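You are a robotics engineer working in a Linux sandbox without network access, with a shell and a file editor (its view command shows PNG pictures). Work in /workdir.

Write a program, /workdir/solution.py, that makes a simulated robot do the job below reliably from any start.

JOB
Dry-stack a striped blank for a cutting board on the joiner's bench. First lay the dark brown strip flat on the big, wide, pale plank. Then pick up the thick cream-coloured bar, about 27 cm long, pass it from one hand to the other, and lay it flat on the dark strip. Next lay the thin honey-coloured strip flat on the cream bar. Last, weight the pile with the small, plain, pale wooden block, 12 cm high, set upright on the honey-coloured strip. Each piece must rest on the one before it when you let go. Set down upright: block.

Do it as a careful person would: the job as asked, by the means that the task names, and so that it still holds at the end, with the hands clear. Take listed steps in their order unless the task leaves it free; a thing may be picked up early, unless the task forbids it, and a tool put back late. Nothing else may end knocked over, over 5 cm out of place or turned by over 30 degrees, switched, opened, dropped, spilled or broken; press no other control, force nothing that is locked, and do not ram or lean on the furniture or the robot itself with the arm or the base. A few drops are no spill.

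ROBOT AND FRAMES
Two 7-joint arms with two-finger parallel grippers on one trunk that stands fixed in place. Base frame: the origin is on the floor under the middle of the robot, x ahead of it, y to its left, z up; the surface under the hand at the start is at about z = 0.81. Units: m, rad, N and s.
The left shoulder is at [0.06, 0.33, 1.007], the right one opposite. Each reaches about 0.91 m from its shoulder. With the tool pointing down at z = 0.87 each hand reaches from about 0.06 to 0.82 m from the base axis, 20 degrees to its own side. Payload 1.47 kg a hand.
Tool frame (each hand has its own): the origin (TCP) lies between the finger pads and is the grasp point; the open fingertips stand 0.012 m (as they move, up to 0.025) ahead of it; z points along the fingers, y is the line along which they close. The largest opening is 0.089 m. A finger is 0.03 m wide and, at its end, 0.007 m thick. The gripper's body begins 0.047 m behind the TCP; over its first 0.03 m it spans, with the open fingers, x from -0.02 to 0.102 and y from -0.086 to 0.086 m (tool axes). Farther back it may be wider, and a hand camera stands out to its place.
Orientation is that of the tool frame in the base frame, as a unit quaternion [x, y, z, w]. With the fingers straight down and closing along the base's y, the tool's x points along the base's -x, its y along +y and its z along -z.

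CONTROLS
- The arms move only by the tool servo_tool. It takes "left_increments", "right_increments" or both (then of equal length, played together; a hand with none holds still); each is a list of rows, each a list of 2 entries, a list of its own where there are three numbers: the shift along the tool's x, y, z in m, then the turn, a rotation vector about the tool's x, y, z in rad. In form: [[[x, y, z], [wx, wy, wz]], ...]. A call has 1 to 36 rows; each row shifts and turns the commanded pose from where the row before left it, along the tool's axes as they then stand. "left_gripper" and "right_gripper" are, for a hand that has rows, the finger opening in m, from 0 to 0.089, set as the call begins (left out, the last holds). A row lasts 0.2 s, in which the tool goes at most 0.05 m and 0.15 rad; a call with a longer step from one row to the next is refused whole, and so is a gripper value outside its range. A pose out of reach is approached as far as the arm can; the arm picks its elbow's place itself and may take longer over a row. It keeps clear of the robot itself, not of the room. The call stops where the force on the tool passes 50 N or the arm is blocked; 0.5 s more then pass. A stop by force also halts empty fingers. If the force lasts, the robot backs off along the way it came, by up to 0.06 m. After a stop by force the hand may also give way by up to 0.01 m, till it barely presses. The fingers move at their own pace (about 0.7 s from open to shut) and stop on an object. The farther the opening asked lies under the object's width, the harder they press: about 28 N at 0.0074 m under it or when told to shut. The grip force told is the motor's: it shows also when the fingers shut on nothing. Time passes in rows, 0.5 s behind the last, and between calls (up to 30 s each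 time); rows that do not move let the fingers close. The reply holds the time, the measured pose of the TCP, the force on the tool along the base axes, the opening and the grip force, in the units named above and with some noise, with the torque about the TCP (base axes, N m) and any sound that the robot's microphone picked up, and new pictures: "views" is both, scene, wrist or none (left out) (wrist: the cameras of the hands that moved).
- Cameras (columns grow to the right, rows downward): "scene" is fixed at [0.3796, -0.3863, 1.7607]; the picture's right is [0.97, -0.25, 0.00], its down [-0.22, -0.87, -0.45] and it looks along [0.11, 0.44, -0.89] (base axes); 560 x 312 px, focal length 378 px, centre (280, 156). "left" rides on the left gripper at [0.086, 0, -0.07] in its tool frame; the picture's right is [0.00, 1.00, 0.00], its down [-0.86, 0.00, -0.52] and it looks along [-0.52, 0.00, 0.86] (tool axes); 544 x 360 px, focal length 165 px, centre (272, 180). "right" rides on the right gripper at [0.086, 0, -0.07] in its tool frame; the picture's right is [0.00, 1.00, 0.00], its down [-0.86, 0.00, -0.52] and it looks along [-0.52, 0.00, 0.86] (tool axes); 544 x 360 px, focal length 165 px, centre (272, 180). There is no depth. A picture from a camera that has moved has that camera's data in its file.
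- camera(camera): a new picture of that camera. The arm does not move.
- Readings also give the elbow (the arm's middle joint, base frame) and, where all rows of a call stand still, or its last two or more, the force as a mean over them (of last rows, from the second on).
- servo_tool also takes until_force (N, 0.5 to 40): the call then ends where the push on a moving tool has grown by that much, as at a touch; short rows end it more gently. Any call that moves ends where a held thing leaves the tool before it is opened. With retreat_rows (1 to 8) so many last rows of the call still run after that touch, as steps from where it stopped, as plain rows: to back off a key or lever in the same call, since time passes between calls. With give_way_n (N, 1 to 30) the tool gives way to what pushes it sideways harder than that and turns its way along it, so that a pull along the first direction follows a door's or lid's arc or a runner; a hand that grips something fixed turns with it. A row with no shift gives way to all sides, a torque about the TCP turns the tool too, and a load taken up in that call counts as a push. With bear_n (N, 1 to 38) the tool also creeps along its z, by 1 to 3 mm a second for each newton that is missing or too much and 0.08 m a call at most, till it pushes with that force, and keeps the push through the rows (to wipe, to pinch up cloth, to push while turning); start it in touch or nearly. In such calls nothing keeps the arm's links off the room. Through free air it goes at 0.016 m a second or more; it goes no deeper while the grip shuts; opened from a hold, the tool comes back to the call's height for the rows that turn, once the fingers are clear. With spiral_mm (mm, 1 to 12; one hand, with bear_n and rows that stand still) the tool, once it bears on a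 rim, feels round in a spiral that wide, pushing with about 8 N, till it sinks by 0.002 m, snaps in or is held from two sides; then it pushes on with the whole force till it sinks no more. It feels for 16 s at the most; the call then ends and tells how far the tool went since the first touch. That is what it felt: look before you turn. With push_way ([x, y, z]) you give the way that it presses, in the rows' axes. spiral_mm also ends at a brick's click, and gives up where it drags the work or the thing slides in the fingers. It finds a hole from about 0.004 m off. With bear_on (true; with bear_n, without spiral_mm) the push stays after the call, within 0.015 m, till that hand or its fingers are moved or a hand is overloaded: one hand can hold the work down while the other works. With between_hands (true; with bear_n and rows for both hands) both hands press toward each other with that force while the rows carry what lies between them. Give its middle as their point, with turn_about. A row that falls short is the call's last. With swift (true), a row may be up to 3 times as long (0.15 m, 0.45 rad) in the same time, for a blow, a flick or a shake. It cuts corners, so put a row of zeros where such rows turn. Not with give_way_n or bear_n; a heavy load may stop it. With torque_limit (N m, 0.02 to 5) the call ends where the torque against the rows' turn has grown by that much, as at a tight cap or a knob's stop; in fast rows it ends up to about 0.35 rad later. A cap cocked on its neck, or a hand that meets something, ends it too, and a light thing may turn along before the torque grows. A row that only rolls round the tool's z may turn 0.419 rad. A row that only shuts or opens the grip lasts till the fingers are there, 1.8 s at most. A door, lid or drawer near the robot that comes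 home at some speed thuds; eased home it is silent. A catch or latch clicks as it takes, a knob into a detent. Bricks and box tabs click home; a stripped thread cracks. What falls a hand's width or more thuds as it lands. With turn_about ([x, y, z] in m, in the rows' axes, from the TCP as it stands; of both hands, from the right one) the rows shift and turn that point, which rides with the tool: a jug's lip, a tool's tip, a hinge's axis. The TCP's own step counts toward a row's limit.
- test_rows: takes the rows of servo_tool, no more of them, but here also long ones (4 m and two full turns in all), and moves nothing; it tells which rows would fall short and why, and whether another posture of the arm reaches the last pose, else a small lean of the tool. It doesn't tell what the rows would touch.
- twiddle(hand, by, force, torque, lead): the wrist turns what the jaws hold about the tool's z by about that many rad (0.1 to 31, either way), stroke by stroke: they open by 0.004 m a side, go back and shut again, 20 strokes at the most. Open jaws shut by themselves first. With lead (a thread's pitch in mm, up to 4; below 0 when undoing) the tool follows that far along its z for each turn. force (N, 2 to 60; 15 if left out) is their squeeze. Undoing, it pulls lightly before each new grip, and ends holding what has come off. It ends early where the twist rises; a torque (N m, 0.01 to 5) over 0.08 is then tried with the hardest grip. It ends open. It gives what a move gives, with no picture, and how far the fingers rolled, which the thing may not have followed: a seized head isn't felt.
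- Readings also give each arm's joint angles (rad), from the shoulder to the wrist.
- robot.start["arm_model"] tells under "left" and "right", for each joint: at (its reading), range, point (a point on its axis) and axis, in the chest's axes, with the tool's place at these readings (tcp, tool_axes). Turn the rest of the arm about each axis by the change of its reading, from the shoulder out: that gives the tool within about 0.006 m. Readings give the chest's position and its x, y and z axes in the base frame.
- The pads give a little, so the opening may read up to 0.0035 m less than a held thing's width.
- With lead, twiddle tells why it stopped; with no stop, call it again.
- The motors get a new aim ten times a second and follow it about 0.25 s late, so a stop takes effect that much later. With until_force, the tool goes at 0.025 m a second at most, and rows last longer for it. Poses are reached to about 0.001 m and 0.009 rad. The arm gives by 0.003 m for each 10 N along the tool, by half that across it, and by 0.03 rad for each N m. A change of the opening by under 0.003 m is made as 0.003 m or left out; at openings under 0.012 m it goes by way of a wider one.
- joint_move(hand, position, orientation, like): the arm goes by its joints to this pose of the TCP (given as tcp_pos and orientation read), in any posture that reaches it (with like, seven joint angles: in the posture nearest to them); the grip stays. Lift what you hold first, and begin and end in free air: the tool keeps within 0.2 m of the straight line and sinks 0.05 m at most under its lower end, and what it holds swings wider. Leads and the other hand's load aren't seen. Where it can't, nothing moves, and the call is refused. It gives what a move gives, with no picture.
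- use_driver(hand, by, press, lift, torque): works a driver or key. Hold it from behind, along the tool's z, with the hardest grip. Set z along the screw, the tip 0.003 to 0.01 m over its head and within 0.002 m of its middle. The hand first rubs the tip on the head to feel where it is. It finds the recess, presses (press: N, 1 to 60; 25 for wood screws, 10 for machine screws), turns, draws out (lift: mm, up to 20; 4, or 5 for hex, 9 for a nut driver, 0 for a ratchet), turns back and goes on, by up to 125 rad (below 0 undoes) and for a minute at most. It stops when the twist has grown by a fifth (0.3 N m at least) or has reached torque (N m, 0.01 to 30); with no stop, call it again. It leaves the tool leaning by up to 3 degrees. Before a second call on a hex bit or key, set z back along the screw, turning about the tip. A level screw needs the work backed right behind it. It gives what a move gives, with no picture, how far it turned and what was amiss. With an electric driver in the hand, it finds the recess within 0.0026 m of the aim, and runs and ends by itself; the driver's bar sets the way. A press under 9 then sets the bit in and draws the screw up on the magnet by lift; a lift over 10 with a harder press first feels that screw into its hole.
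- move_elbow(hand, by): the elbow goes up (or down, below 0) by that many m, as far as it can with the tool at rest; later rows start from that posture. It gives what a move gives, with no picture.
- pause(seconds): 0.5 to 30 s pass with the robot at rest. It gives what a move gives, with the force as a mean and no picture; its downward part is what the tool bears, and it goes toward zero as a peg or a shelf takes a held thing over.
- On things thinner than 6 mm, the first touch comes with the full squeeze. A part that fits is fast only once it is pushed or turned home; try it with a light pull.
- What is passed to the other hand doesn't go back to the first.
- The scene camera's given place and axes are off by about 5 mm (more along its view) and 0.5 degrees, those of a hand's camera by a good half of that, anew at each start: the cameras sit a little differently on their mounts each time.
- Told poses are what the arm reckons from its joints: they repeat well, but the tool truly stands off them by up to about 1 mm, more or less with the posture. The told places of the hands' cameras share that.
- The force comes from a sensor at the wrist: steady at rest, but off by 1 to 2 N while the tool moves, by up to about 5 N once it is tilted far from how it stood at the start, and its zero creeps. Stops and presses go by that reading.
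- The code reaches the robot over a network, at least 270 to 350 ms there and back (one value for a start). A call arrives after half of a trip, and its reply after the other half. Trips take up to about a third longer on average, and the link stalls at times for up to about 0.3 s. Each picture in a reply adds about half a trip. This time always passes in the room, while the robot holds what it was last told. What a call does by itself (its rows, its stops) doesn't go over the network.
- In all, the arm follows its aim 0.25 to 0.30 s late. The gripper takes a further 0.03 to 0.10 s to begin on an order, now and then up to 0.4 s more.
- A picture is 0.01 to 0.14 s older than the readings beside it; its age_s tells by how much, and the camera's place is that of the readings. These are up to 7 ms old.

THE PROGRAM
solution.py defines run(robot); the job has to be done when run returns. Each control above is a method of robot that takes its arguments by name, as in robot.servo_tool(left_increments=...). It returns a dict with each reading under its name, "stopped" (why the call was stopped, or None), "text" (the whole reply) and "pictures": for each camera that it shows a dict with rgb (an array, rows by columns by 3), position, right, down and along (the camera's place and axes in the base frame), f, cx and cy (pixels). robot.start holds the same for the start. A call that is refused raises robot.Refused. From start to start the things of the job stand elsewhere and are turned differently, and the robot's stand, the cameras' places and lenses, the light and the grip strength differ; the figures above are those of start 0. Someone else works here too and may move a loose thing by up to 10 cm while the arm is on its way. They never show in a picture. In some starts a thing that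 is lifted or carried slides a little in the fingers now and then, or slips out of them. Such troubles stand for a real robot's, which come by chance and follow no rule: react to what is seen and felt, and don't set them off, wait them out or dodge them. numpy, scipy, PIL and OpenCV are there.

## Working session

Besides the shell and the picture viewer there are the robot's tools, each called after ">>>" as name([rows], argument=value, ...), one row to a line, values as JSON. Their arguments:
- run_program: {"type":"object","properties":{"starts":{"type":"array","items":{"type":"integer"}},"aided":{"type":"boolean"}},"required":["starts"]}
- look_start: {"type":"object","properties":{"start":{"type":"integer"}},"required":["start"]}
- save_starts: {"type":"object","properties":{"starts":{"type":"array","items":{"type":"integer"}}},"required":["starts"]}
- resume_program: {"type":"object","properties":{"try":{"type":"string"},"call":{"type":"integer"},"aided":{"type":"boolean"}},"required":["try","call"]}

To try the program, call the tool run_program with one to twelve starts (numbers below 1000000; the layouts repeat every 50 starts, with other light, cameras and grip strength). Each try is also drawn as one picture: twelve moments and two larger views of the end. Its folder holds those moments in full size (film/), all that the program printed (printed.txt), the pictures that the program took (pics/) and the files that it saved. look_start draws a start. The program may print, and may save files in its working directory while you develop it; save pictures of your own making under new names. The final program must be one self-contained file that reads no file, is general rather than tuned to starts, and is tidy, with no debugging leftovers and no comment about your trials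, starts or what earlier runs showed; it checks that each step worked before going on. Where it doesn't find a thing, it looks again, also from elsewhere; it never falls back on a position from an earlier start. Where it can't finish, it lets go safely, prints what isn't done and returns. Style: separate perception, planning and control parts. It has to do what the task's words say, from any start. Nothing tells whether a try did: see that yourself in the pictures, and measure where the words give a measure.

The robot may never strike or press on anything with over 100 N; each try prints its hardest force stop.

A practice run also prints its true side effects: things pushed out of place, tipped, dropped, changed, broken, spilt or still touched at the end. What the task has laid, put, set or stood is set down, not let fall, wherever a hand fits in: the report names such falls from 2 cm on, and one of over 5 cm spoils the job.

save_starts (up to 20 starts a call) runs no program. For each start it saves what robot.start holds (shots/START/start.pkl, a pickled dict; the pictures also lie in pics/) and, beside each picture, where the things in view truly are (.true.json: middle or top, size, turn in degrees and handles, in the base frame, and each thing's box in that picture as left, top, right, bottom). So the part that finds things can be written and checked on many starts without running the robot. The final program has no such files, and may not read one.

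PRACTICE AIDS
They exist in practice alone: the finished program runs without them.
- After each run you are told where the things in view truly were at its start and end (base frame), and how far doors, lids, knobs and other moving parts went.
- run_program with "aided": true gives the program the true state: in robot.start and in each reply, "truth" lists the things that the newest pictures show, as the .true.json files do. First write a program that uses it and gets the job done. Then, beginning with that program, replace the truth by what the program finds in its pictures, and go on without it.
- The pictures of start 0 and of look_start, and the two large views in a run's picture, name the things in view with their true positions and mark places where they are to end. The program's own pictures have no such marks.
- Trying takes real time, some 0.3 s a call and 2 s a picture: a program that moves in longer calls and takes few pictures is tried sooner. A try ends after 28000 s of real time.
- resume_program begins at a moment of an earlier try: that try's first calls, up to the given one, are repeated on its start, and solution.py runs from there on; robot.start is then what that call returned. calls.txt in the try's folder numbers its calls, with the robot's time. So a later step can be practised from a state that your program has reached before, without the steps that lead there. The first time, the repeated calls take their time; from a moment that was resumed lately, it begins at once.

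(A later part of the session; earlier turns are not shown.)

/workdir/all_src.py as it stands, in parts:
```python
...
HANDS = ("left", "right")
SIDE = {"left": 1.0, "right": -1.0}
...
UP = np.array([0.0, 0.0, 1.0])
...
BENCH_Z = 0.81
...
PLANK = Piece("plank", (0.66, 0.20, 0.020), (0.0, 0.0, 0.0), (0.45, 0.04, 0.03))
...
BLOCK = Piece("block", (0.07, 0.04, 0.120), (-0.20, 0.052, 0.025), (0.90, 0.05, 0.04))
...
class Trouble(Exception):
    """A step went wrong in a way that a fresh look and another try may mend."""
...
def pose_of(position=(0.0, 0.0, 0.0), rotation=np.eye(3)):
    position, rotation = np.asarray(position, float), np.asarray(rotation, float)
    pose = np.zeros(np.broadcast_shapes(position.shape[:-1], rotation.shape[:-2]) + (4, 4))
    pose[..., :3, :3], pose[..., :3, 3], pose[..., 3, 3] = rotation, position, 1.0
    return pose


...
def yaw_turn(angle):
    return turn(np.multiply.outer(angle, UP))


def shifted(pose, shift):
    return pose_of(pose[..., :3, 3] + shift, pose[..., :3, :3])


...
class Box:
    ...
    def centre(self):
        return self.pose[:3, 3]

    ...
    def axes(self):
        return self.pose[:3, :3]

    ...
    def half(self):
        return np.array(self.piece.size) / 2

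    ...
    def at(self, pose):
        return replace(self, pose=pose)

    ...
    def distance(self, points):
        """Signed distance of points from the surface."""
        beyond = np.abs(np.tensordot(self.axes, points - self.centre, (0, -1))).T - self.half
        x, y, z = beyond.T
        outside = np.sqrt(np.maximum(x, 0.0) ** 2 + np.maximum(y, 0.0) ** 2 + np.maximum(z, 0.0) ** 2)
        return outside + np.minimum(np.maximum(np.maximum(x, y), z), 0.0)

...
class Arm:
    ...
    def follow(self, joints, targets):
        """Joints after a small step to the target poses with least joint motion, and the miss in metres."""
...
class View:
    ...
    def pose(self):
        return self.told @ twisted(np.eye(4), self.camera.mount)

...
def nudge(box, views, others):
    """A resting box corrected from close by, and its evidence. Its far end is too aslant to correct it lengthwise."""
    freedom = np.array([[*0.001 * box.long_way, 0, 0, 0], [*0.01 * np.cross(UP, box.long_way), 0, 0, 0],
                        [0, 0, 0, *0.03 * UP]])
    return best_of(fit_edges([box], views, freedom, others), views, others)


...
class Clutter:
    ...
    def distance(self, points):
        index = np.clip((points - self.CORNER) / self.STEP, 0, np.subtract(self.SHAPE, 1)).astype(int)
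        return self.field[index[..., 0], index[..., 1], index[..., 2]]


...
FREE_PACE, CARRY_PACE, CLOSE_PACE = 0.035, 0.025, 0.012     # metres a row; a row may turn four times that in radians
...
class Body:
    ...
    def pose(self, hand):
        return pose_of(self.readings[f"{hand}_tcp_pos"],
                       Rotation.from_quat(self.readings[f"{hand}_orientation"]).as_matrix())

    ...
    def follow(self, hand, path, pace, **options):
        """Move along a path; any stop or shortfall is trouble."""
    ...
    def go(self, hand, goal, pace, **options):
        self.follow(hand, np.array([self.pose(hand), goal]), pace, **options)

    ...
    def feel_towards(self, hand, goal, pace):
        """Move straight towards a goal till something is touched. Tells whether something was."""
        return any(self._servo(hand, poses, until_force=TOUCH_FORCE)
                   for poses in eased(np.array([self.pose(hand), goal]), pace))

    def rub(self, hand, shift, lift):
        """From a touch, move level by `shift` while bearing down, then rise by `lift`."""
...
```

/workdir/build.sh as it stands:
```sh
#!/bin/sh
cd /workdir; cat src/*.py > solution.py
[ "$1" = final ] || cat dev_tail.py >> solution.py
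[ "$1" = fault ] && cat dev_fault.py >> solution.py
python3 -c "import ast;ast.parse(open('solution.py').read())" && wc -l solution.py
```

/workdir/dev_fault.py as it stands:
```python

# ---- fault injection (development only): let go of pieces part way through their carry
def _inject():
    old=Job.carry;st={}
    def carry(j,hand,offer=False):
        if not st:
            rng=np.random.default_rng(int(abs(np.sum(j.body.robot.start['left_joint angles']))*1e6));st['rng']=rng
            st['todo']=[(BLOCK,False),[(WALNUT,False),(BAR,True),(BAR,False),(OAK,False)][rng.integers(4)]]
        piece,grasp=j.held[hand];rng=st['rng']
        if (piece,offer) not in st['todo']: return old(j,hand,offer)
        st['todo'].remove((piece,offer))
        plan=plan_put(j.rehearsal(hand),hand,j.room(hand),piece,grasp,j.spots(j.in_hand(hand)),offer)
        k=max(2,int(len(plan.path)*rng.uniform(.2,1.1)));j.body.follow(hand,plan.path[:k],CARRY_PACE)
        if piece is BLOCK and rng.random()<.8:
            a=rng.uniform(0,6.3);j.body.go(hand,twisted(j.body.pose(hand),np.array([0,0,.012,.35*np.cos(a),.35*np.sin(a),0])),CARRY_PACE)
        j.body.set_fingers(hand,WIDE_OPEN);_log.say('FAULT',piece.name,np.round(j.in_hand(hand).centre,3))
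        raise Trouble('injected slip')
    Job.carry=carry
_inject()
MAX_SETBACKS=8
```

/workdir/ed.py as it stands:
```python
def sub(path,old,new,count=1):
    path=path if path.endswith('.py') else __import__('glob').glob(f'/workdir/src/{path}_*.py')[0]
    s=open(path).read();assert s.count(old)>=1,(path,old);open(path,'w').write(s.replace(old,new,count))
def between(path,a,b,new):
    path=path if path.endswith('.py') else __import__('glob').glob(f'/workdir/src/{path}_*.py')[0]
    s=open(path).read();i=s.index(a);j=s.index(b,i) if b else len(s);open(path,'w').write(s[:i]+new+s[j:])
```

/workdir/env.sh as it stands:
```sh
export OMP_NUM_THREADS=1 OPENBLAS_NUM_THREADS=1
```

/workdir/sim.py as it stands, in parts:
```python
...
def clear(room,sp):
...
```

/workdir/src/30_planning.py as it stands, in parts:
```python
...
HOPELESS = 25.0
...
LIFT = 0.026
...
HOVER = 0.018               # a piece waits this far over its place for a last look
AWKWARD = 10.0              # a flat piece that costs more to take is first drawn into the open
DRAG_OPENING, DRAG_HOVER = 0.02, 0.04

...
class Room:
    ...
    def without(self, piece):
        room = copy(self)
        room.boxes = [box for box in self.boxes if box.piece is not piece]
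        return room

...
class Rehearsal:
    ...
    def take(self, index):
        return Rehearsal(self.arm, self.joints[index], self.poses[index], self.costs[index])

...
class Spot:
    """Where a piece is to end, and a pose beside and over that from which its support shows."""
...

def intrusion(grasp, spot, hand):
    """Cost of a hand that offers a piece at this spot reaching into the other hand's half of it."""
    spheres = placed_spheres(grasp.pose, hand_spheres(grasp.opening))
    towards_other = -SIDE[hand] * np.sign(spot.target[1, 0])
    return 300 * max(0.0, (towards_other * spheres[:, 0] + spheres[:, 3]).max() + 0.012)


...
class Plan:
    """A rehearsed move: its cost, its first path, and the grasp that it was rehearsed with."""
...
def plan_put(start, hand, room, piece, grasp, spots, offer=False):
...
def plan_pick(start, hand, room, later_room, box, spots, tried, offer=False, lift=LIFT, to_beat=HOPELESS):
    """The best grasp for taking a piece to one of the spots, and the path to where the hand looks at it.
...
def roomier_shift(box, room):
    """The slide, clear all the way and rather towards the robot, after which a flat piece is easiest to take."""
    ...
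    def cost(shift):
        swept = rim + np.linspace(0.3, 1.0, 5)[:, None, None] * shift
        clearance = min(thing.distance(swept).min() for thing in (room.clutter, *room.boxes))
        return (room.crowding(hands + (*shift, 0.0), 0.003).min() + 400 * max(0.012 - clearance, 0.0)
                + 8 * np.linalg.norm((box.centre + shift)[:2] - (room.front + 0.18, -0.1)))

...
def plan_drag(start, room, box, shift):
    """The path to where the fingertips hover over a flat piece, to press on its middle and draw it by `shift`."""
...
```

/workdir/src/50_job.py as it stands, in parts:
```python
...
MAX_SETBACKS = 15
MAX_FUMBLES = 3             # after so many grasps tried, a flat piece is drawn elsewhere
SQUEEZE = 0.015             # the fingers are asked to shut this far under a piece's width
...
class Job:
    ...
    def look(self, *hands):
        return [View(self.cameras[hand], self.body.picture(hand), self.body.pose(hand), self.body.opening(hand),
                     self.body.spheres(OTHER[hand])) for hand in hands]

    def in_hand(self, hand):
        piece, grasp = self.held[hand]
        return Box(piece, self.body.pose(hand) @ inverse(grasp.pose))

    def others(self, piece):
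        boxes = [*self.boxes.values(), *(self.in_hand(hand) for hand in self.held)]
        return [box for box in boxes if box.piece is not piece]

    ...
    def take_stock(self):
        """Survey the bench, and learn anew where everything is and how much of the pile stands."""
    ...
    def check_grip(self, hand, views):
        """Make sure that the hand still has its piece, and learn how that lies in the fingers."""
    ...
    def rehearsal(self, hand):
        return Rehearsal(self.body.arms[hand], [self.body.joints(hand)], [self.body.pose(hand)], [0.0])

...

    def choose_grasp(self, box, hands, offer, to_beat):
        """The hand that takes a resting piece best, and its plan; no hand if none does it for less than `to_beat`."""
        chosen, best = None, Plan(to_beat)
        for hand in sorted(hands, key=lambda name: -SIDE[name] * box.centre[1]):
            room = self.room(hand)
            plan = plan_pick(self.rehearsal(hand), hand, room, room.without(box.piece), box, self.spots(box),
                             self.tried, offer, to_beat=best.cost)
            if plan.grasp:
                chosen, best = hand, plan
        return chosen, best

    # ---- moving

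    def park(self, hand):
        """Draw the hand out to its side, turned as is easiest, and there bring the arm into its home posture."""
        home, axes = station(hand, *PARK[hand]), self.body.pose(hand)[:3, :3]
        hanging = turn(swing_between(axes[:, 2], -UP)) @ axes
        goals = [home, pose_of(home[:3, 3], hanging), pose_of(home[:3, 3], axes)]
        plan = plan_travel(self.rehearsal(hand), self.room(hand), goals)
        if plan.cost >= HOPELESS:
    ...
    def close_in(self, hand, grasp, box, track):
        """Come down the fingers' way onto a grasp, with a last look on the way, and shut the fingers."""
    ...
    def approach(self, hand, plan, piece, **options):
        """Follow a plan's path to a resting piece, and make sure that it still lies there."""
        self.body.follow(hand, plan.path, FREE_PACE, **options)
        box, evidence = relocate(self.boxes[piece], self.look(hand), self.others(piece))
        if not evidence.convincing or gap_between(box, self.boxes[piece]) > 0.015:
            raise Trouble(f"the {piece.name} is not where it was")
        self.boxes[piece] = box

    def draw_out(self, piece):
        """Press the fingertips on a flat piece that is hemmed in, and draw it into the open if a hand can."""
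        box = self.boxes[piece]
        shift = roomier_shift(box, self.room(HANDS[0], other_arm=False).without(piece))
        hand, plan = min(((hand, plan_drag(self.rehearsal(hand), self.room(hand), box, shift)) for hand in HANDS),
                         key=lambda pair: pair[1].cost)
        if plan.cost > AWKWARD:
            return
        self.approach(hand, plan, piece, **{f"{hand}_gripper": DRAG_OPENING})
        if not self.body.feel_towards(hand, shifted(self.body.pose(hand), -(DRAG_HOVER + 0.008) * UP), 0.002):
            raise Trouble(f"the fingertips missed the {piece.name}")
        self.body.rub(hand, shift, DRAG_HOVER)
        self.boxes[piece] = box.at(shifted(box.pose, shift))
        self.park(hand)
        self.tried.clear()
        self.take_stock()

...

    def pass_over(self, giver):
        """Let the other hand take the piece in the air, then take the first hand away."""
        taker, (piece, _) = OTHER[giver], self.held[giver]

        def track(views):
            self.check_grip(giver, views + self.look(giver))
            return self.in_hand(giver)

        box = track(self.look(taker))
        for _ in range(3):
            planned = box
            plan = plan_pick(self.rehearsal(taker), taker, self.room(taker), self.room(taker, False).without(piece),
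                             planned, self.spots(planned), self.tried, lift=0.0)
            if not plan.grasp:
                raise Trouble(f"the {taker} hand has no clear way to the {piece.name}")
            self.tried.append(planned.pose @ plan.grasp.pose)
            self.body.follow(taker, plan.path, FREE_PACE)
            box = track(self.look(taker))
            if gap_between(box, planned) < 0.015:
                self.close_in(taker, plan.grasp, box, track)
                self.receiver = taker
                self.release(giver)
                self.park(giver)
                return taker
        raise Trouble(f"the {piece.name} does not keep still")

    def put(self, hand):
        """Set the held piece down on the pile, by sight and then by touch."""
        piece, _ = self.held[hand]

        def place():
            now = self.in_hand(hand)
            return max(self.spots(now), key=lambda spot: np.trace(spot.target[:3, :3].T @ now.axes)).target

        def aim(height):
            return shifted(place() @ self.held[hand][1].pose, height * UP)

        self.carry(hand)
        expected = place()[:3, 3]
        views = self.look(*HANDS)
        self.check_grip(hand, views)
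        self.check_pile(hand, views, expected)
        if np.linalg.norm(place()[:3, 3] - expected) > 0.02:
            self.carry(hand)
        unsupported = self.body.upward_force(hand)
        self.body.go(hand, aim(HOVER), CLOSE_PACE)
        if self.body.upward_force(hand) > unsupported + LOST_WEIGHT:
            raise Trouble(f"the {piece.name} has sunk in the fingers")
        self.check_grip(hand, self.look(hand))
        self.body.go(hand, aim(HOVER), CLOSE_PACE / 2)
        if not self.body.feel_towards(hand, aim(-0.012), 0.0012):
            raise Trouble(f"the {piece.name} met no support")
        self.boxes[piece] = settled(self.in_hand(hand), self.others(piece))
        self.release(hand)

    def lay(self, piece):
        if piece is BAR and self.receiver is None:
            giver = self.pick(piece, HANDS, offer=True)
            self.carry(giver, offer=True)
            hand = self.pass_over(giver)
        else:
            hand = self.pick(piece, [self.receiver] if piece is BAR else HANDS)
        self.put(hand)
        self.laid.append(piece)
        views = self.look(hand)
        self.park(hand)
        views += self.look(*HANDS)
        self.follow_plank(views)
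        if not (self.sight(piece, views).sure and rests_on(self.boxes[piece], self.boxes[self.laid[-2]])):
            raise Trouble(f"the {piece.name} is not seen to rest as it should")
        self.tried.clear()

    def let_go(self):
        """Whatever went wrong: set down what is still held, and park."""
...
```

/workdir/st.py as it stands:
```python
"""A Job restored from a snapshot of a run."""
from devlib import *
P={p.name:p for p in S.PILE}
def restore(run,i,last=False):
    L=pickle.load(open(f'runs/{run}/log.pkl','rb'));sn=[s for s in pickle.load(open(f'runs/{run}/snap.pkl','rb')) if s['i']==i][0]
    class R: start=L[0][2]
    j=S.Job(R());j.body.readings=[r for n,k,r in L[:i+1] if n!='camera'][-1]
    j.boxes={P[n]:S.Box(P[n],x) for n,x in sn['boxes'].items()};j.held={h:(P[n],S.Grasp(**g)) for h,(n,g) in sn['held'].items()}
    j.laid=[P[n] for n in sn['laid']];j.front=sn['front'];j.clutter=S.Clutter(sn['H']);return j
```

```bash
cd /workdir && cat t_topple.py
```

```text
"""Planning for a toppled block at random places, with the pile standing."""
from st import *
import time
seed=int(sys.argv[1]);rng=np.random.default_rng(seed)
runs=['012_start0','012_start2','012_start26','012_start38','011_start10','011_start14','011_start25','011_start30']
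def state(run):
    sn=[s for s in pickle.load(open(f'runs/{run}/snap.pkl','rb')) if s['fn']=='plan_pick' and len(s['laid'])==4][0]
    return restore(run,sn['i'])
for n in range(int(sys.argv[2])):
    run=runs[rng.integers(8)];j=state(run);b0=j.boxes[S.BLOCK];oth=j.others(S.BLOCK);top=j.boxes[S.OAK]
    while True:
        u=rng.uniform(0,1);c=b0.centre*(1-u)+(top.centre+(.08,0,0))*u+rng.normal(size=3)*.05;c[2]=.95
        att=rng.choice(2,p=(.25,.75));b=S.settled(S.Box(S.BLOCK,S.pose_of(c,S.yaw_turn(rng.uniform(0,6.3))@S.ATTITUDES[att])),oth)
        pts=S.transform(b.pose,b.edge_points(.01)[0])
        if j.clutter.distance(pts).min()>0.005 and pts[:,0].max()<j.front+.6 and abs(b.axes[2]).max()>.9: break
    j.boxes[S.BLOCK]=b;t=time.time();h,p=j.choose_grasp(b,S.HANDS,False,25)
    g=p.grasp;f=g and b.pose@g.pose
    print(seed,n,run,'att',att,(b.centre-(j.front,0,0)).round(3),'yaw %.0f'%(np.degrees(np.arctan2(*b.axes[1::-1,2]))%180),'tilt %.0f'%np.degrees(np.arccos(abs(b.axes[2]).max())),h,'%.1f'%p.cost,g and 'w%.0f off%.0f lean%.0f'%(g.width*1e3,g.pose[2,3]*1e3,np.degrees(np.arccos(-f[2,2]))),'%.0fs'%(time.time()-t),flush=True)
```

```bash
cd /workdir && . ./env.sh && sed -i 's/%180),/%360),/' t_topple.py && (timeout 560 python3 t_topple.py 1 20 > s1.txt 2>&1 & timeout 560 python3 t_topple.py 2 20 > s2.txt 2>&1; wait; cat s1.txt s2.txt)
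```

```text
1 0 012_start38 att 1 [0.28  0.101 0.85 ] yaw 210 tilt 16 right 1.8 w70 off0 lean20 8s
/workdir/t_topple.py:18: RuntimeWarning: invalid value encountered in arccos
  print(seed,n,run,'att',att,(b.centre-(j.front,0,0)).round(3),'yaw %.0f'%(np.degrees(np.arctan2(*b.axes[1::-1,2]))%360),'tilt %.0f'%np.degrees(np.arccos(abs(b.axes[2]).max())),h,'%.1f'%p.cost,g and 'w%.0f off%.0f lean%.0f'%(g.width*1e3,g.pose[2,3]*1e3,np.degrees(np.arccos(-f[2,2]))),'%.0fs'%(time.time()-t),flush=True)
1 1 011_start10 att 1 [0.351 0.159 0.83 ] yaw 29 tilt nan right 18.6 w70 off35 lean24 10s
1 2 012_start38 att 0 [0.455 0.002 0.845] yaw 275 tilt 0 None 25.0 None 0s
1 3 011_start25 att 1 [0.244 0.19  0.842] yaw 172 tilt 11 left 2.3 w70 off35 lean13 6s
1 4 012_start26 att 1 [0.367 0.102 0.83 ] yaw 190 tilt 0 left 2.3 w70 off20 lean24 6s
1 5 011_start10 att 1 [0.204 0.133 0.843] yaw 94 tilt 18 left 2.4 w70 off0 lean45 4s
1 6 011_start14 att 1 [0.307 0.128 0.845] yaw 212 tilt 12 right 1.8 w70 off0 lean25 6s
1 7 011_start10 att 1 [0.346 0.144 0.83 ] yaw 324 tilt 0 None 25.0 None 1s
1 8 012_start0 att 1 [0.285 0.209 0.843] yaw 25 tilt 11 None 25.0 None 1s
1 9 012_start38 att 1 [0.372 0.113 0.83 ] yaw 62 tilt 0 None 25.0 None 1s
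1 10 011_start10 att 1 [0.269 0.095 0.83 ] yaw 223 tilt 0 left 2.2 w70 off0 lean12 8s
1 11 012_start0 att 0 [0.294 0.232 0.856] yaw 180 tilt 10 left 1.8 w40 off35 lean14 3s
1 12 012_start0 att 1 [0.264 0.169 0.846] yaw 316 tilt 13 None 25.0 None 1s
1 13 012_start2 att 1 [0.326 0.107 0.842] yaw 214 tilt 10 right 1.7 w70 off20 lean17 7s
1 14 011_start14 att 1 [0.316 0.093 0.843] yaw 196 tilt 11 left 2.3 w70 off20 lean23 5s
1 15 011_start14 att 1 [0.308 0.168 0.844] yaw 17 tilt 12 None 25.0 None 1s
1 16 011_start14 att 0 [0.298 0.147 0.861] yaw 358 tilt 14 None 25.0 None 1s
1 17 011_start25 att 1 [0.218 0.102 0.846] yaw 45 tilt 13 left 2.8 w70 off0 lean54 4s
1 18 011_start30 att 1 [0.404 0.081 0.83 ] yaw 1 tilt 0 None 25.0 None 8s
1 19 012_start38 att 1 [0.282 0.147 0.848] yaw 278 tilt 24 right 3.4 w70 off35 lean58 8s
2 0 011_start25 att 1 [ 0.379 -0.115  0.83 ] yaw 338 tilt 0 right 15.7 w70 off35 lean24 7s
2 1 012_start26 att 1 [0.296 0.133 0.83 ] yaw 51 tilt 0 left 6.0 w70 off-35 lean34 9s
/workdir/t_topple.py:18: RuntimeWarning: invalid value encountered in arccos
  print(seed,n,run,'att',att,(b.centre-(j.front,0,0)).round(3),'yaw %.0f'%(np.degrees(np.arctan2(*b.axes[1::-1,2]))%360),'tilt %.0f'%np.degrees(np.arccos(abs(b.axes[2]).max())),h,'%.1f'%p.cost,g and 'w%.0f off%.0f lean%.0f'%(g.width*1e3,g.pose[2,3]*1e3,np.degrees(np.arccos(-f[2,2]))),'%.0fs'%(time.time()-t),flush=True)
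2 2 012_start0 att 1 [0.299 0.181 0.83 ] yaw 244 tilt nan left 2.2 w70 off-20 lean24 3s
2 3 012_start2 att 0 [0.265 0.012 0.865] yaw 139 tilt 0 right 1.4 w40 off0 lean12 3s
2 4 011_start10 att 1 [0.216 0.201 0.843] yaw 222 tilt 12 left 2.0 w70 off0 lean9 5s
2 5 011_start14 att 0 [0.326 0.179 0.845] yaw 73 tilt 0 left 7.0 w40 off-20 lean34 18s
2 6 011_start10 att 1 [0.252 0.196 0.83 ] yaw 186 tilt 0 left 2.7 w70 off0 lean12 9s
2 7 012_start38 att 1 [0.361 0.06  0.83 ] yaw 311 tilt 0 None 25.0 None 1s
2 8 012_start0 att 1 [0.23  0.141 0.85 ] yaw 258 tilt 0 right 3.9 w70 off-35 lean12 3s
2 9 012_start0 att 1 [0.24  0.136 0.85 ] yaw 310 tilt 0 left 2.6 w70 off35 lean0 4s
2 10 011_start25 att 1 [0.331 0.044 0.83 ] yaw 19 tilt 0 right 4.0 w70 off0 lean12 16s
2 11 012_start0 att 1 [0.245 0.263 0.851] yaw 150 tilt 17 left 1.8 w70 off0 lean12 4s
2 12 011_start30 att 1 [0.347 0.128 0.83 ] yaw 301 tilt 0 right 2.6 w70 off0 lean44 7s
2 13 011_start30 att 1 [0.37  0.031 0.83 ] yaw 259 tilt 0 right 1.9 w70 off0 lean34 13s
2 14 011_start25 att 1 [0.251 0.225 0.841] yaw 14 tilt 11 left 10.8 w70 off35 lean1 21s
2 15 012_start0 att 0 [0.311 0.184 0.845] yaw 273 tilt 0 right 2.5 w40 off35 lean52 8s
2 16 012_start2 att 1 [0.295 0.102 0.847] yaw 135 tilt 14 left 2.2 w70 off20 lean25 4s
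2 17 012_start38 att 1 [0.341 0.138 0.83 ] yaw 115 tilt 0 left 2.3 w70 off0 lean24 3s
2 18 012_start0 att 1 [0.147 0.21  0.9  ] yaw 63 tilt 0 left 1.7 w70 off0 lean24 3s
2 19 011_start30 att 1 [ 0.483 -0.053  0.83 ] yaw 155 tilt 0 right 3.6 w70 off35 lean52 3s
```

```bash
cd /workdir && . ./env.sh && cat > e3.py <<'E'
from ed import *
sub('30','''def intrusion(''','''def spots_in_the_open(box, room):
    """Ways to lay a toppled piece on the clearest part of the bench's front, with its top towards the robot."""
    places = np.array([(room.front + OPEN_SETBACK, y, BENCH_Z + box.half[box.vertical])
                       for y in np.arange(-0.3, 0.3, 0.02)])
    place = places[np.min([thing.distance(places) for thing in (room.clutter, *room.boxes)], axis=0).argmax()]
    turns = np.radians([120, 160, 200, 240]) - np.arctan2(box.axes[1, 2], box.axes[0, 2])
    return [Spot(target, shifted(target, 0.03 * UP), 0.0) for target in pose_of(place, yaw_turn(turns) @ box.level_axes)]


def intrusion(''')
sub('30','''AWKWARD = 10.0              # a flat piece that costs more to take is first drawn into the open
''','''AWKWARD = 10.0              # a piece that costs more to take is first brought into the open
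OPEN_SETBACK = 0.18         # the open part of the bench lies about this far behind its front edge
''')
sub('30','(room.front + 0.18, -0.1)','(room.front + OPEN_SETBACK, -0.1)')
sub('50','# after so many grasps tried, a flat piece is drawn elsewhere','# after so many grasps tried, a piece is brought elsewhere first')
between('50','    def choose_grasp(','    # ---- moving','''    def choose_grasp(self, box, hands, spots, offer, to_beat):
        """The hand that takes a resting piece best, and its plan; no hand if none does it for less than `to_beat`."""
        chosen, best = None, Plan(to_beat)
        for hand in sorted(hands, key=lambda name: -SIDE[name] * box.centre[1]):
            room = self.room(hand)
            plan = plan_pick(self.rehearsal(hand), hand, room, room.without(box.piece), box, spots, self.tried, offer,
                             to_beat=best.cost)
            if plan.grasp:
                chosen, best = hand, plan
        return chosen, best

''')
between('50','    def draw_out(','    def pass_over(','''    def take(self, hand, plan, piece):
        """Carry out a planned grasp on a resting piece, and lift it."""
        def track(views):
            box, evidence = nudge(self.boxes[piece], views, self.others(piece))
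            if not evidence.convincing:
                raise Trouble(f"the {piece.name} is no longer under the hand")
            return box

        self.tried.append(self.boxes[piece].pose @ plan.grasp.pose)
        self.approach(hand, plan, piece)
        self.close_in(hand, plan.grasp, self.boxes[piece], track)
        del self.boxes[piece]
        self.body.go(hand, shifted(self.body.pose(hand), LIFT * UP), CLOSE_PACE / 2)
        self.check_grip(hand, self.look(hand))

    def carry(self, hand, spots, offer=False):
        """Bring the held piece beside one of the spots."""
        plan = plan_put(self.rehearsal(hand), hand, self.room(hand), *self.held[hand], spots, offer)
        if plan.cost >= HOPELESS:
            raise Trouble(f"there is no clear way to carry the {self.held[hand][0].name}")
        self.body.follow(hand, plan.path, CARRY_PACE)

    def turn_round(self, box):
        """Lay a toppled piece in the open, turned so that a hand can stand it up. Tells whether that was done."""
        if box.vertical == 2:
            return False
        spots = spots_in_the_open(box, self.room(HANDS[0]).without(box.piece))
        hand, plan = self.choose_grasp(box, HANDS, spots, False, AWKWARD)
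        if hand is None:
            return False
        self.take(hand, plan, box.piece)
        self.carry(hand, spots)
        self.let_go()
        return True

    def draw_out(self, box):
        """Press the fingertips on a low piece and draw it into the open. Tells whether that was done."""
        if box.top > BENCH_Z + 0.08 or box.bottom > self.boxes[PLANK].top + 0.004:
            return False
        shift = roomier_shift(box, self.room(HANDS[0], other_arm=False).without(box.piece))
        hand, plan = min(((hand, plan_drag(self.rehearsal(hand), self.room(hand), box, shift)) for hand in HANDS),
                         key=lambda pair: pair[1].cost)
        if plan.cost > AWKWARD:
            return False
        self.approach(hand, plan, box.piece, **{f"{hand}_gripper": DRAG_OPENING})
        if not self.body.feel_towards(hand, shifted(self.body.pose(hand), -(DRAG_HOVER + 0.008) * UP), 0.002):
            raise Trouble(f"the fingertips missed the {box.piece.name}")
        self.body.rub(hand, shift, DRAG_HOVER)
        self.boxes[box.piece] = box.at(shifted(box.pose, shift))
        self.park(hand)
        return True

    def pick(self, piece, hands, offer=False):
        """Take a piece with the hand that does it best, and give that hand. An awkward piece is moved first."""
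        def choose(to_beat):
            return self.choose_grasp(self.boxes[piece], hands, self.spots(self.boxes[piece]), offer, to_beat)

        hand, plan = choose(AWKWARD)
        if hand is None or len(self.tried) >= MAX_FUMBLES:
            if self.turn_round(self.boxes[piece]) or self.draw_out(self.boxes[piece]):
                self.tried.clear()
                self.take_stock()
            hand, plan = choose(HOPELESS)
        if hand is None:
            raise Trouble(f"there is no clear way to take the {piece.name}")
        self.take(hand, plan, piece)
        return hand

''')
s=open('src/50_job.py').read()
s=s.replace('self.carry(hand)\n','self.carry(hand, self.spots(self.in_hand(hand)))\n').replace('self.carry(giver, offer=True)','self.carry(giver, self.spots(self.in_hand(giver)), offer=True)')
open('src/50_job.py','w').write(s)
sub('dev_fault.py','def carry(j,hand,offer=False):','def carry(j,hand,spots,offer=False):')
sub('dev_fault.py','return old(j,hand,offer)','return old(j,hand,spots,offer)')
sub('t_topple.py','h,p=j.choose_grasp(b,S.HANDS,False,25)','''h,p=j.choose_grasp(b,S.HANDS,j.spots(b),False,10) if len(sys.argv)<4 else (None,None)
    if len(sys.argv)>3 and abs(np.arctan2(*b.axes[1::-1,2]))>1.2: continue
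    if h is None:
        sp=S.spots_in_the_open(b,j.room('left').without(S.BLOCK));h,p=j.choose_grasp(b,S.HANDS,sp,False,10)
        print('   turn',h,'%.1f'%p.cost,sp[0].target[:3,3].round(2),'then',[(lambda r:(r[0],round(r[1].cost,1)))((j.boxes.__setitem__(S.BLOCK,b.at(s.target)),j.choose_grasp(b.at(s.target),S.HANDS,j.spots(b),False,10))[1]) for s in (sp[n%2*3],)])''')
E
python3 e3.py; ./build.sh; (timeout 560 python3 -W ignore t_topple.py 1 20 t > s1.txt 2>&1 & timeout 560 python3 -W ignore t_topple.py 2 20 t > s2.txt 2>&1; wait; cat s1.txt s2.txt)
```

```text
1775 solution.py
   turn left 1.5 [ 0.47 -0.22  0.83] then [('right', np.float64(2.1))]
1 1 011_start10 att 1 [0.351 0.159 0.83 ] yaw 29 tilt nan left 1.5 w70 off0 lean24 4s
   turn left 1.6 [ 0.47 -0.22  0.83] then [('right', np.float64(2.1))]
1 7 011_start10 att 1 [0.346 0.144 0.83 ] yaw 324 tilt 0 left 1.6 w70 off20 lean24 4s
   turn left 1.5 [ 0.52 -0.22  0.83] then [('right', np.float64(1.9))]
1 8 012_start0 att 1 [0.285 0.209 0.843] yaw 25 tilt 11 left 1.5 w70 off0 lean15 7s
   turn right 2.2 [ 0.52 -0.22  0.83] then [('right', np.float64(1.5))]
1 9 012_start38 att 1 [0.372 0.113 0.83 ] yaw 62 tilt 0 right 2.2 w70 off20 lean34 12s
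   turn left 1.3 [ 0.52 -0.22  0.83] then [('right', np.float64(1.9))]
1 12 012_start0 att 1 [0.264 0.169 0.846] yaw 316 tilt 13 left 1.3 w70 off0 lean17 6s
   turn left 1.4 [ 0.47 -0.24  0.83] then [('right', np.float64(1.4))]
1 15 011_start14 att 1 [0.308 0.168 0.844] yaw 17 tilt 12 left 1.4 w70 off0 lean13 5s
   turn left 1.5 [ 0.47 -0.24  0.85] then [('right', np.float64(1.1))]
1 16 011_start14 att 0 [0.298 0.147 0.861] yaw 358 tilt 14 left 1.5 w40 off0 lean10 3s
   turn left 1.5 [ 0.47 -0.2   0.83] then [('right', np.float64(1.7))]
1 17 011_start25 att 1 [0.218 0.102 0.846] yaw 45 tilt 13 left 1.5 w70 off0 lean17 7s
   turn left 1.6 [ 0.42 -0.3   0.83] then [('right', np.float64(1.8))]
1 18 011_start30 att 1 [0.404 0.081 0.83 ] yaw 1 tilt 0 left 1.6 w70 off-20 lean24 9s
   turn right 1.2 [ 0.47 -0.2   0.83] then [('right', np.float64(1.9))]
2 0 011_start25 att 1 [ 0.379 -0.115  0.83 ] yaw 338 tilt 0 right 1.2 w70 off0 lean24 7s
   turn left 2.2 [ 0.52 -0.26  0.83] then [('right', np.float64(1.6))]
2 1 012_start26 att 1 [0.296 0.133 0.83 ] yaw 51 tilt 0 left 2.2 w70 off20 lean44 6s
   turn left 1.4 [ 0.52 -0.22  0.83] then [('right', np.float64(1.5))]
2 7 012_start38 att 1 [0.361 0.06  0.83 ] yaw 311 tilt 0 left 1.4 w70 off-20 lean24 4s
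   turn left 1.6 [ 0.52 -0.22  0.83] then [('right', np.float64(1.5))]
2 9 012_start0 att 1 [0.24  0.136 0.85 ] yaw 310 tilt 0 left 1.6 w70 off20 lean24 5s
   turn left 1.3 [ 0.47 -0.2   0.83] then [('right', np.float64(1.9))]
2 10 011_start25 att 1 [0.331 0.044 0.83 ] yaw 19 tilt 0 left 1.3 w70 off0 lean12 8s
   turn left 2.6 [ 0.42 -0.3   0.83] then [('right', np.float64(1.8))]
2 12 011_start30 att 1 [0.347 0.128 0.83 ] yaw 301 tilt 0 left 2.6 w70 off35 lean34 10s
   turn left 1.3 [ 0.47 -0.2   0.83] then [('right', np.float64(1.9))]
2 14 011_start25 att 1 [0.251 0.225 0.841] yaw 14 tilt 11 left 1.3 w70 off0 lean1 8s
   turn left 1.2 [ 0.52 -0.22  0.83] then [('right', np.float64(1.9))]
2 18 012_start0 att 1 [0.147 0.21  0.9  ] yaw 63 tilt 0 left 1.2 w70 off0 lean12 9s
```

```bash
cd /workdir && . ./env.sh && cat > e4.py <<'E'
from ed import *
sub('30','''    place = places[np.min([thing.distance(places) for thing in (room.clutter, *room.boxes)], axis=0).argmax()]
''','''    clearance = np.min([thing.distance(places) for thing in (room.clutter, *room.boxes)], axis=0)
    place = places[np.argmax(np.minimum(clearance, 0.13) - 0.1 * np.abs(places[:, 1]))]
''')
sub('dev_fault.py','if piece is BLOCK and rng.random()<.8:','if piece is BLOCK and j.body.pose(hand)[0,3]<j.front+.3:')
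sub('dev_fault.py','MAX_SETBACKS=8','MAX_SETBACKS=10')
E
python3 e4.py; ./build.sh fault
```

```text
1796 solution.py
```

>>> run_program(starts=[1,8,12,13,15,17], aided=true)

```text
start 1: the program ran to its end; ended at 522 s after 229 calls; force stops 0; side effects: none; picture: runs/014_start1/film.png
truly, at the start (base frame, m): walnut strip middle [0.48, -0.138, 0.817], turned 0.0 degrees; maple plank middle [0.46, 0.242, 0.82], turned -91.0 degrees; maple offcut middle [0.48, -0.238, 0.821], turned 0.0 degrees; oak strip middle [0.675, -0.076, 0.817], turned 91.0 degrees; beech block middle [0.734, 0.11, 0.87], turned 25.0 degrees; joiner mallet middle [0.524, -0.354, 0.875], turned -90.0 degrees; bench holdfast middle [0.526, -0.428, 0.879], turned -90.0 degrees
truly, at the end (base frame, m): walnut strip middle [0.455, 0.177, 0.837], turned -92.0 degrees; maple plank middle [0.46, 0.242, 0.82], turned -91.0 degrees; maple offcut middle [0.455, 0.177, 0.855], turned 89.0 degrees; oak strip middle [0.456, 0.179, 0.873], turned 89.0 degrees; beech block middle [0.457, 0.178, 0.94], turned -1.0 degrees; belt sander middle [0.527, 0.668, 0.912], turned -90.0 degrees; bench holdfast middle [0.526, -0.428, 0.879], turned -90.0 degrees; joiner mallet middle [0.524, -0.354, 0.875], turned -90.0 degrees; wood shaving middle [0.485, 0.79, 0.839], turned 12.0 degrees; wood shaving middle [0.502, 0.814, 0.848], turned -171.0 degrees; dowel jig middle [0.66, 0.537, 0.875], turned -85.0 degrees; wood shaving middle [0.465, 0.807, 0.819], turned -117.0 degrees; wood shaving middle [0.482, 0.825, 0.828], turned 141.0 degrees; wood shaving middle [0.522, 0.839, 0.85], turned 66.0 degrees; aluminium track middle [0.7, 0.78, 1.175], turned -90.0 degrees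; wood shaving middle [0.466, 0.842, 0.819], turned -2.0 degrees
The dark strip is laid.
Setback: injected slip.
The cream bar is laid.
The honey strip is laid.
Setback: injected slip.
The block is laid.

start 8: the program ran to its end; ended at 524 s after 236 calls; force stops 0; side effects: none; picture: runs/014_start8/film.png
truly, at the start (base frame, m): walnut strip middle [0.43, -0.128, 0.817], turned 0.0 degrees; maple plank middle [0.367, 0.246, 0.82], turned -91.0 degrees; maple offcut middle [0.431, -0.244, 0.821], turned 176.0 degrees; oak strip middle [0.596, 0.075, 0.817], turned 93.0 degrees; beech block middle [0.749, 0.039, 0.87], turned -14.0 degrees; ear muffs middle [0.65, 0.352, 0.878], turned -75.0 degrees; joiner mallet middle [0.475, -0.344, 0.875], turned -90.0 degrees; long pine plank middle [0.77, 0.25, 1.202], turned -90.0 degrees; bench holdfast middle [0.476, -0.418, 0.879], turned -90.0 degrees
truly, at the end (base frame, m): walnut strip middle [0.365, 0.118, 0.837], turned -91.0 degrees; maple plank middle [0.367, 0.246, 0.82], turned -91.0 degrees; maple offcut middle [0.367, 0.182, 0.855], turned -90.0 degrees; oak strip middle [0.367, 0.181, 0.873], turned 90.0 degrees; beech block middle [0.367, 0.182, 0.94], turned 0.0 degrees; bench holdfast middle [0.476, -0.418, 0.879], turned -90.0 degrees; joiner mallet middle [0.475, -0.344, 0.875], turned -90.0 degrees; belt sander middle [0.477, 0.718, 0.912], turned -90.0 degrees; dowel jig middle [0.61, 0.547, 0.875], turned -85.0 degrees; belt sander front roller middle [0.59, 0.762, 0.838], turned to 0.0 degrees (shut 0.0, open 360.0); aluminium track middle [0.65, 0.83, 1.175], turned -90.0 degrees; long padauk plank middle [0.73, 0.45, 1.235], turned -90.0 degrees;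 wood shaving middle [0.485, 0.859, 0.848], turned -70.0 degrees; ear muffs middle [0.65, 0.352, 0.878], turned -75.0 degrees
truly, parts that move: belt sander front roller turns from 0 (shut) to 360 (open) degrees: 0 at the start, 0 to 0 on the way, 0 at the end
The dark strip is laid.
The cream bar is laid.
Setback: injected slip.
The honey strip is laid.
Setback: injected slip.
The block is laid.

start 12: the program ran to its end; ended at 575 s after 238 calls; force stops 0; side effects: none; picture: runs/014_start12/film.png
truly, at the start (base frame, m): walnut strip middle [0.43, -0.049, 0.817], turned 0.0 degrees; maple plank middle [0.41, 0.331, 0.82], turned -91.0 degrees; maple offcut middle [0.43, -0.149, 0.821], turned 0.0 degrees; oak strip middle [0.64, 0.001, 0.817], turned -90.0 degrees; beech block middle [0.634, 0.168, 0.87], turned -84.0 degrees; joiner mallet middle [0.475, -0.265, 0.875], turned -90.0 degrees; long pine plank middle [0.77, 0.3, 1.202], turned -90.0 degrees; bench holdfast middle [0.476, -0.339, 0.879], turned -90.0 degrees; ear muffs middle [0.65, 0.431, 0.878], turned -75.0 degrees; pliers middle [0.763, -0.141, 0.878], turned -82.0 degrees
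truly, at the end (base frame, m): walnut strip middle [0.406, 0.211, 0.837], turned -92.0 degrees; maple plank middle [0.41, 0.331, 0.82], turned -91.0 degrees; maple offcut middle [0.407, 0.208, 0.855], turned 88.0 degrees; oak strip middle [0.408, 0.208, 0.873], turned -92.0 degrees; beech block middle [0.407, 0.21, 0.94], turned 88.0 degrees; bench holdfast middle [0.476, -0.339, 0.879], turned -90.0 degrees; joiner mallet middle [0.475, -0.265, 0.875], turned -90.0 degrees; belt sander middle [0.477, 0.768, 0.912], turned -90.0 degrees; dowel jig middle [0.61, 0.626, 0.875], turned -85.0 degrees; ear muffs middle [0.65, 0.431, 0.878], turned -75.0 degrees; long padauk plank middle [0.73, 0.5, 1.235], turned -90.0 degrees; aluminium track middle [0.65, 0.88, 1.175], turned -90.0 degrees; wood shaving middle [0.452, 0.914, 0.848], turned -171.0 degrees
The dark strip is laid.
Setback: injected slip.
The cream bar is laid.
The honey strip is laid.
Setback: injected slip.
The block is laid.

start 13: the program ran to its end; ended at 677 s after 276 calls; force stops 0; side effects: none; picture: runs/014_start13/film.png
truly, at the start (base frame, m): walnut strip middle [0.389, -0.16, 0.817], turned 0.0 degrees; maple plank middle [0.369, 0.22, 0.82], turned -91.0 degrees; maple offcut middle [0.392, -0.241, 0.821], turned -4.0 degrees; oak strip middle [0.619, -0.017, 0.817], turned 0.0 degrees; beech block middle [0.637, 0.102, 0.87], turned -167.0 degrees; joiner mallet middle [0.434, -0.376, 0.875], turned -90.0 degrees; ear muffs middle [0.609, 0.32, 0.878], turned -75.0 degrees; pliers middle [0.722, -0.252, 0.878], turned -82.0 degrees; bench holdfast middle [0.435, -0.45, 0.879], turned -90.0 degrees; long pine plank middle [0.77, 0.25, 1.202], turned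 -90.0 degrees; screw carton middle [0.729, -0.27, 0.84], turned -94.0 degrees; dowel jig middle [0.569, 0.515, 0.875], turned -85.0 degrees
truly, at the end (base frame, m): maple plank middle [0.369, 0.22, 0.82], turned -91.0 degrees; maple offcut middle [0.373, 0.179, 0.855], turned -91.0 degrees; oak strip middle [0.374, 0.185, 0.873], turned 90.0 degrees; beech block middle [0.377, 0.189, 0.94], turned 179.0 degrees; joiner mallet middle [0.434, -0.376, 0.875], turned -90.0 degrees; bench holdfast middle [0.435, -0.45, 0.879], turned -90.0 degrees; belt sander middle [0.477, 0.718, 0.912], turned -90.0 degrees; dowel jig middle [0.569, 0.515, 0.875], turned -85.0 degrees; aluminium track middle [0.65, 0.83, 1.175], turned -90.0 degrees; long padauk plank middle [0.73, 0.45, 1.235], turned -90.0 degrees; wood shaving middle [0.485, 0.859, 0.848], turned -70.0 degrees; ear muffs middle [0.609, 0.32, 0.878], turned -75.0 degrees; wood shaving middle [0.507, 0.874, 0.839], turned -126.0 degrees; pliers middle [0.722, -0.252, 0.878], turned -82.0 degrees; wood shaving middle [0.416, 0.893, 0.819], turned -2.0 degrees
Setback: the dark strip is no longer under the hand.
The dark strip is laid.
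Setback: injected slip.
The cream bar is laid.
The honey strip is laid.
Setback: injected slip.
The block is laid.

start 15: the program ran to its end; ended at 929 s after 363 calls; force stops 0; side effects: none; picture: runs/014_start15/film.png
truly, at the start (base frame, m): walnut strip middle [0.482, -0.11, 0.817], turned 0.0 degrees; maple plank middle [0.462, 0.27, 0.82], turned -91.0 degrees; maple offcut middle [0.482, -0.21, 0.821], turned 0.0 degrees; oak strip middle [0.692, -0.06, 0.817], turned -90.0 degrees; beech block middle [0.627, 0.219, 0.87], turned -58.0 degrees; joiner mallet middle [0.527, -0.326, 0.875], turned -90.0 degrees; bench holdfast middle [0.528, -0.4, 0.879], turned -90.0 degrees; long pine plank middle [0.77, 0.3, 1.202], turned -90.0 degrees
truly, at the end (base frame, m): walnut strip middle [0.46, 0.181, 0.837], turned 89.0 degrees; maple plank middle [0.462, 0.27, 0.82], turned -91.0 degrees; maple offcut middle [0.461, 0.181, 0.855], turned 89.0 degrees; oak strip middle [0.462, 0.181, 0.873], turned -91.0 degrees; beech block middle [0.461, 0.18, 0.94], turned 0.0 degrees; bench holdfast middle [0.528, -0.4, 0.879], turned -90.0 degrees; belt sander middle [0.477, 0.768, 0.912], turned -90.0 degrees; joiner mallet middle [0.527, -0.326, 0.875], turned -90.0 degrees; dowel jig middle [0.662, 0.565, 0.875], turned -85.0 degrees; long padauk plank middle [0.73, 0.5, 1.235], turned -90.0 degrees; aluminium track middle [0.65, 0.88, 1.175], turned -90.0 degrees; wood shaving middle [0.452, 0.914, 0.848], turned -171.0 degrees
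Setback: injected slip.
The dark strip is laid.
The cream bar is laid.
The honey strip is laid.
Setback: injected slip.
Setback: the right hand was stopped: stopped in row 6 (right hand): the held thing left the tool; the commanded pose is now the measured one.
Setback: the right hand was stopped: stopped in row 10 (right hand): the held thing left the tool; the commanded pose is now the measured one.
The block is laid.

start 17: the program ran to its end; ended at 1262 s after 463 calls; force stops 1, the hardest at 70 N; side effects: beech block tipped; beech block was dropped, not set down; picture: runs/014_start17/film.png
truly, at the start (base frame, m): walnut strip middle [0.43, -0.139, 0.817], turned 0.0 degrees; maple plank middle [0.387, 0.306, 0.82], turned 84.0 degrees; maple offcut middle [0.43, -0.239, 0.821], turned 0.0 degrees; oak strip middle [0.64, -0.089, 0.817], turned -90.0 degrees; beech block middle [0.59, 0.123, 0.87], turned -131.0 degrees; ear muffs middle [0.65, 0.341, 0.878], turned -75.0 degrees; joiner mallet middle [0.474, -0.355, 0.875], turned -90.0 degrees; long pine plank middle [0.77, 0.25, 1.202], turned -90.0 degrees; bench holdfast middle [0.476, -0.429, 0.879], turned -90.0 degrees; dowel jig middle [0.61, 0.536, 0.875], turned -85.0 degrees; long padauk plank middle [0.73, 0.45, 1.235], turned -90.0 degrees
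truly, at the end (base frame, m): walnut strip middle [0.37, 0.187, 0.837], turned -96.0 degrees; maple plank middle [0.387, 0.306, 0.82], turned 84.0 degrees; maple offcut middle [0.371, 0.188, 0.855], turned 84.0 degrees; oak strip middle [0.363, 0.187, 0.873], turned -99.0 degrees; beech block middle [0.432, 0.083, 0.865], turned 176.0 degrees; joiner mallet middle [0.474, -0.355, 0.875], turned -90.0 degrees; bench holdfast middle [0.476, -0.429, 0.879], turned -90.0 degrees; belt sander middle [0.497, 0.744, 0.912], turned -95.0 degrees; dowel jig middle [0.602, 0.563, 0.875], turned -81.0 degrees; aluminium track middle [0.65, 0.83, 1.175], turned -90.0 degrees; long padauk plank middle [0.73, 0.45, 1.235], turned -90.0 degrees; wood shaving middle [0.472, 0.889, 0.85], turned 66.0 degrees; ear muffs middle [0.651, 0.341, 0.878], turned -76.0 degrees; wood shaving middle [0.454, 0.898, 0.833], turned 48.0 degrees; wood shaving middle [0.432, 0.912, 0.833], turned 153.0 degrees
truly, parts that move: belt sander switch turns from 0 (shut) to 50 (open) degrees: -0 at the start, -0 to -0 on the way, -0 at the end; belt sander rear roller turns from 0 (shut) to 360 (open) degrees: 0 at the start, 0 to 0 on the way, 0 at the end
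The dark strip is laid.
Setback: injected slip.
The cream bar is laid.
The honey strip is laid.
Setback: injected slip.
Setback: the block is not where it was.
Setback: the left hand was stopped: stopped in row 29 (left hand): the force on the tool passed its limit at 70 N (the readings are from after the stop); the commanded pose is now the measured one.
Setback while letting go: the left hand fell short of its goal.
Setback: the left hand touched something on its way to the block.
Setback: the block is not where it was.
Setback: the block is not where it was.
Setback: the block is not where it was.
Setback: the block is not where it was.
Setback: the block is not where it was.
Not done: block
```

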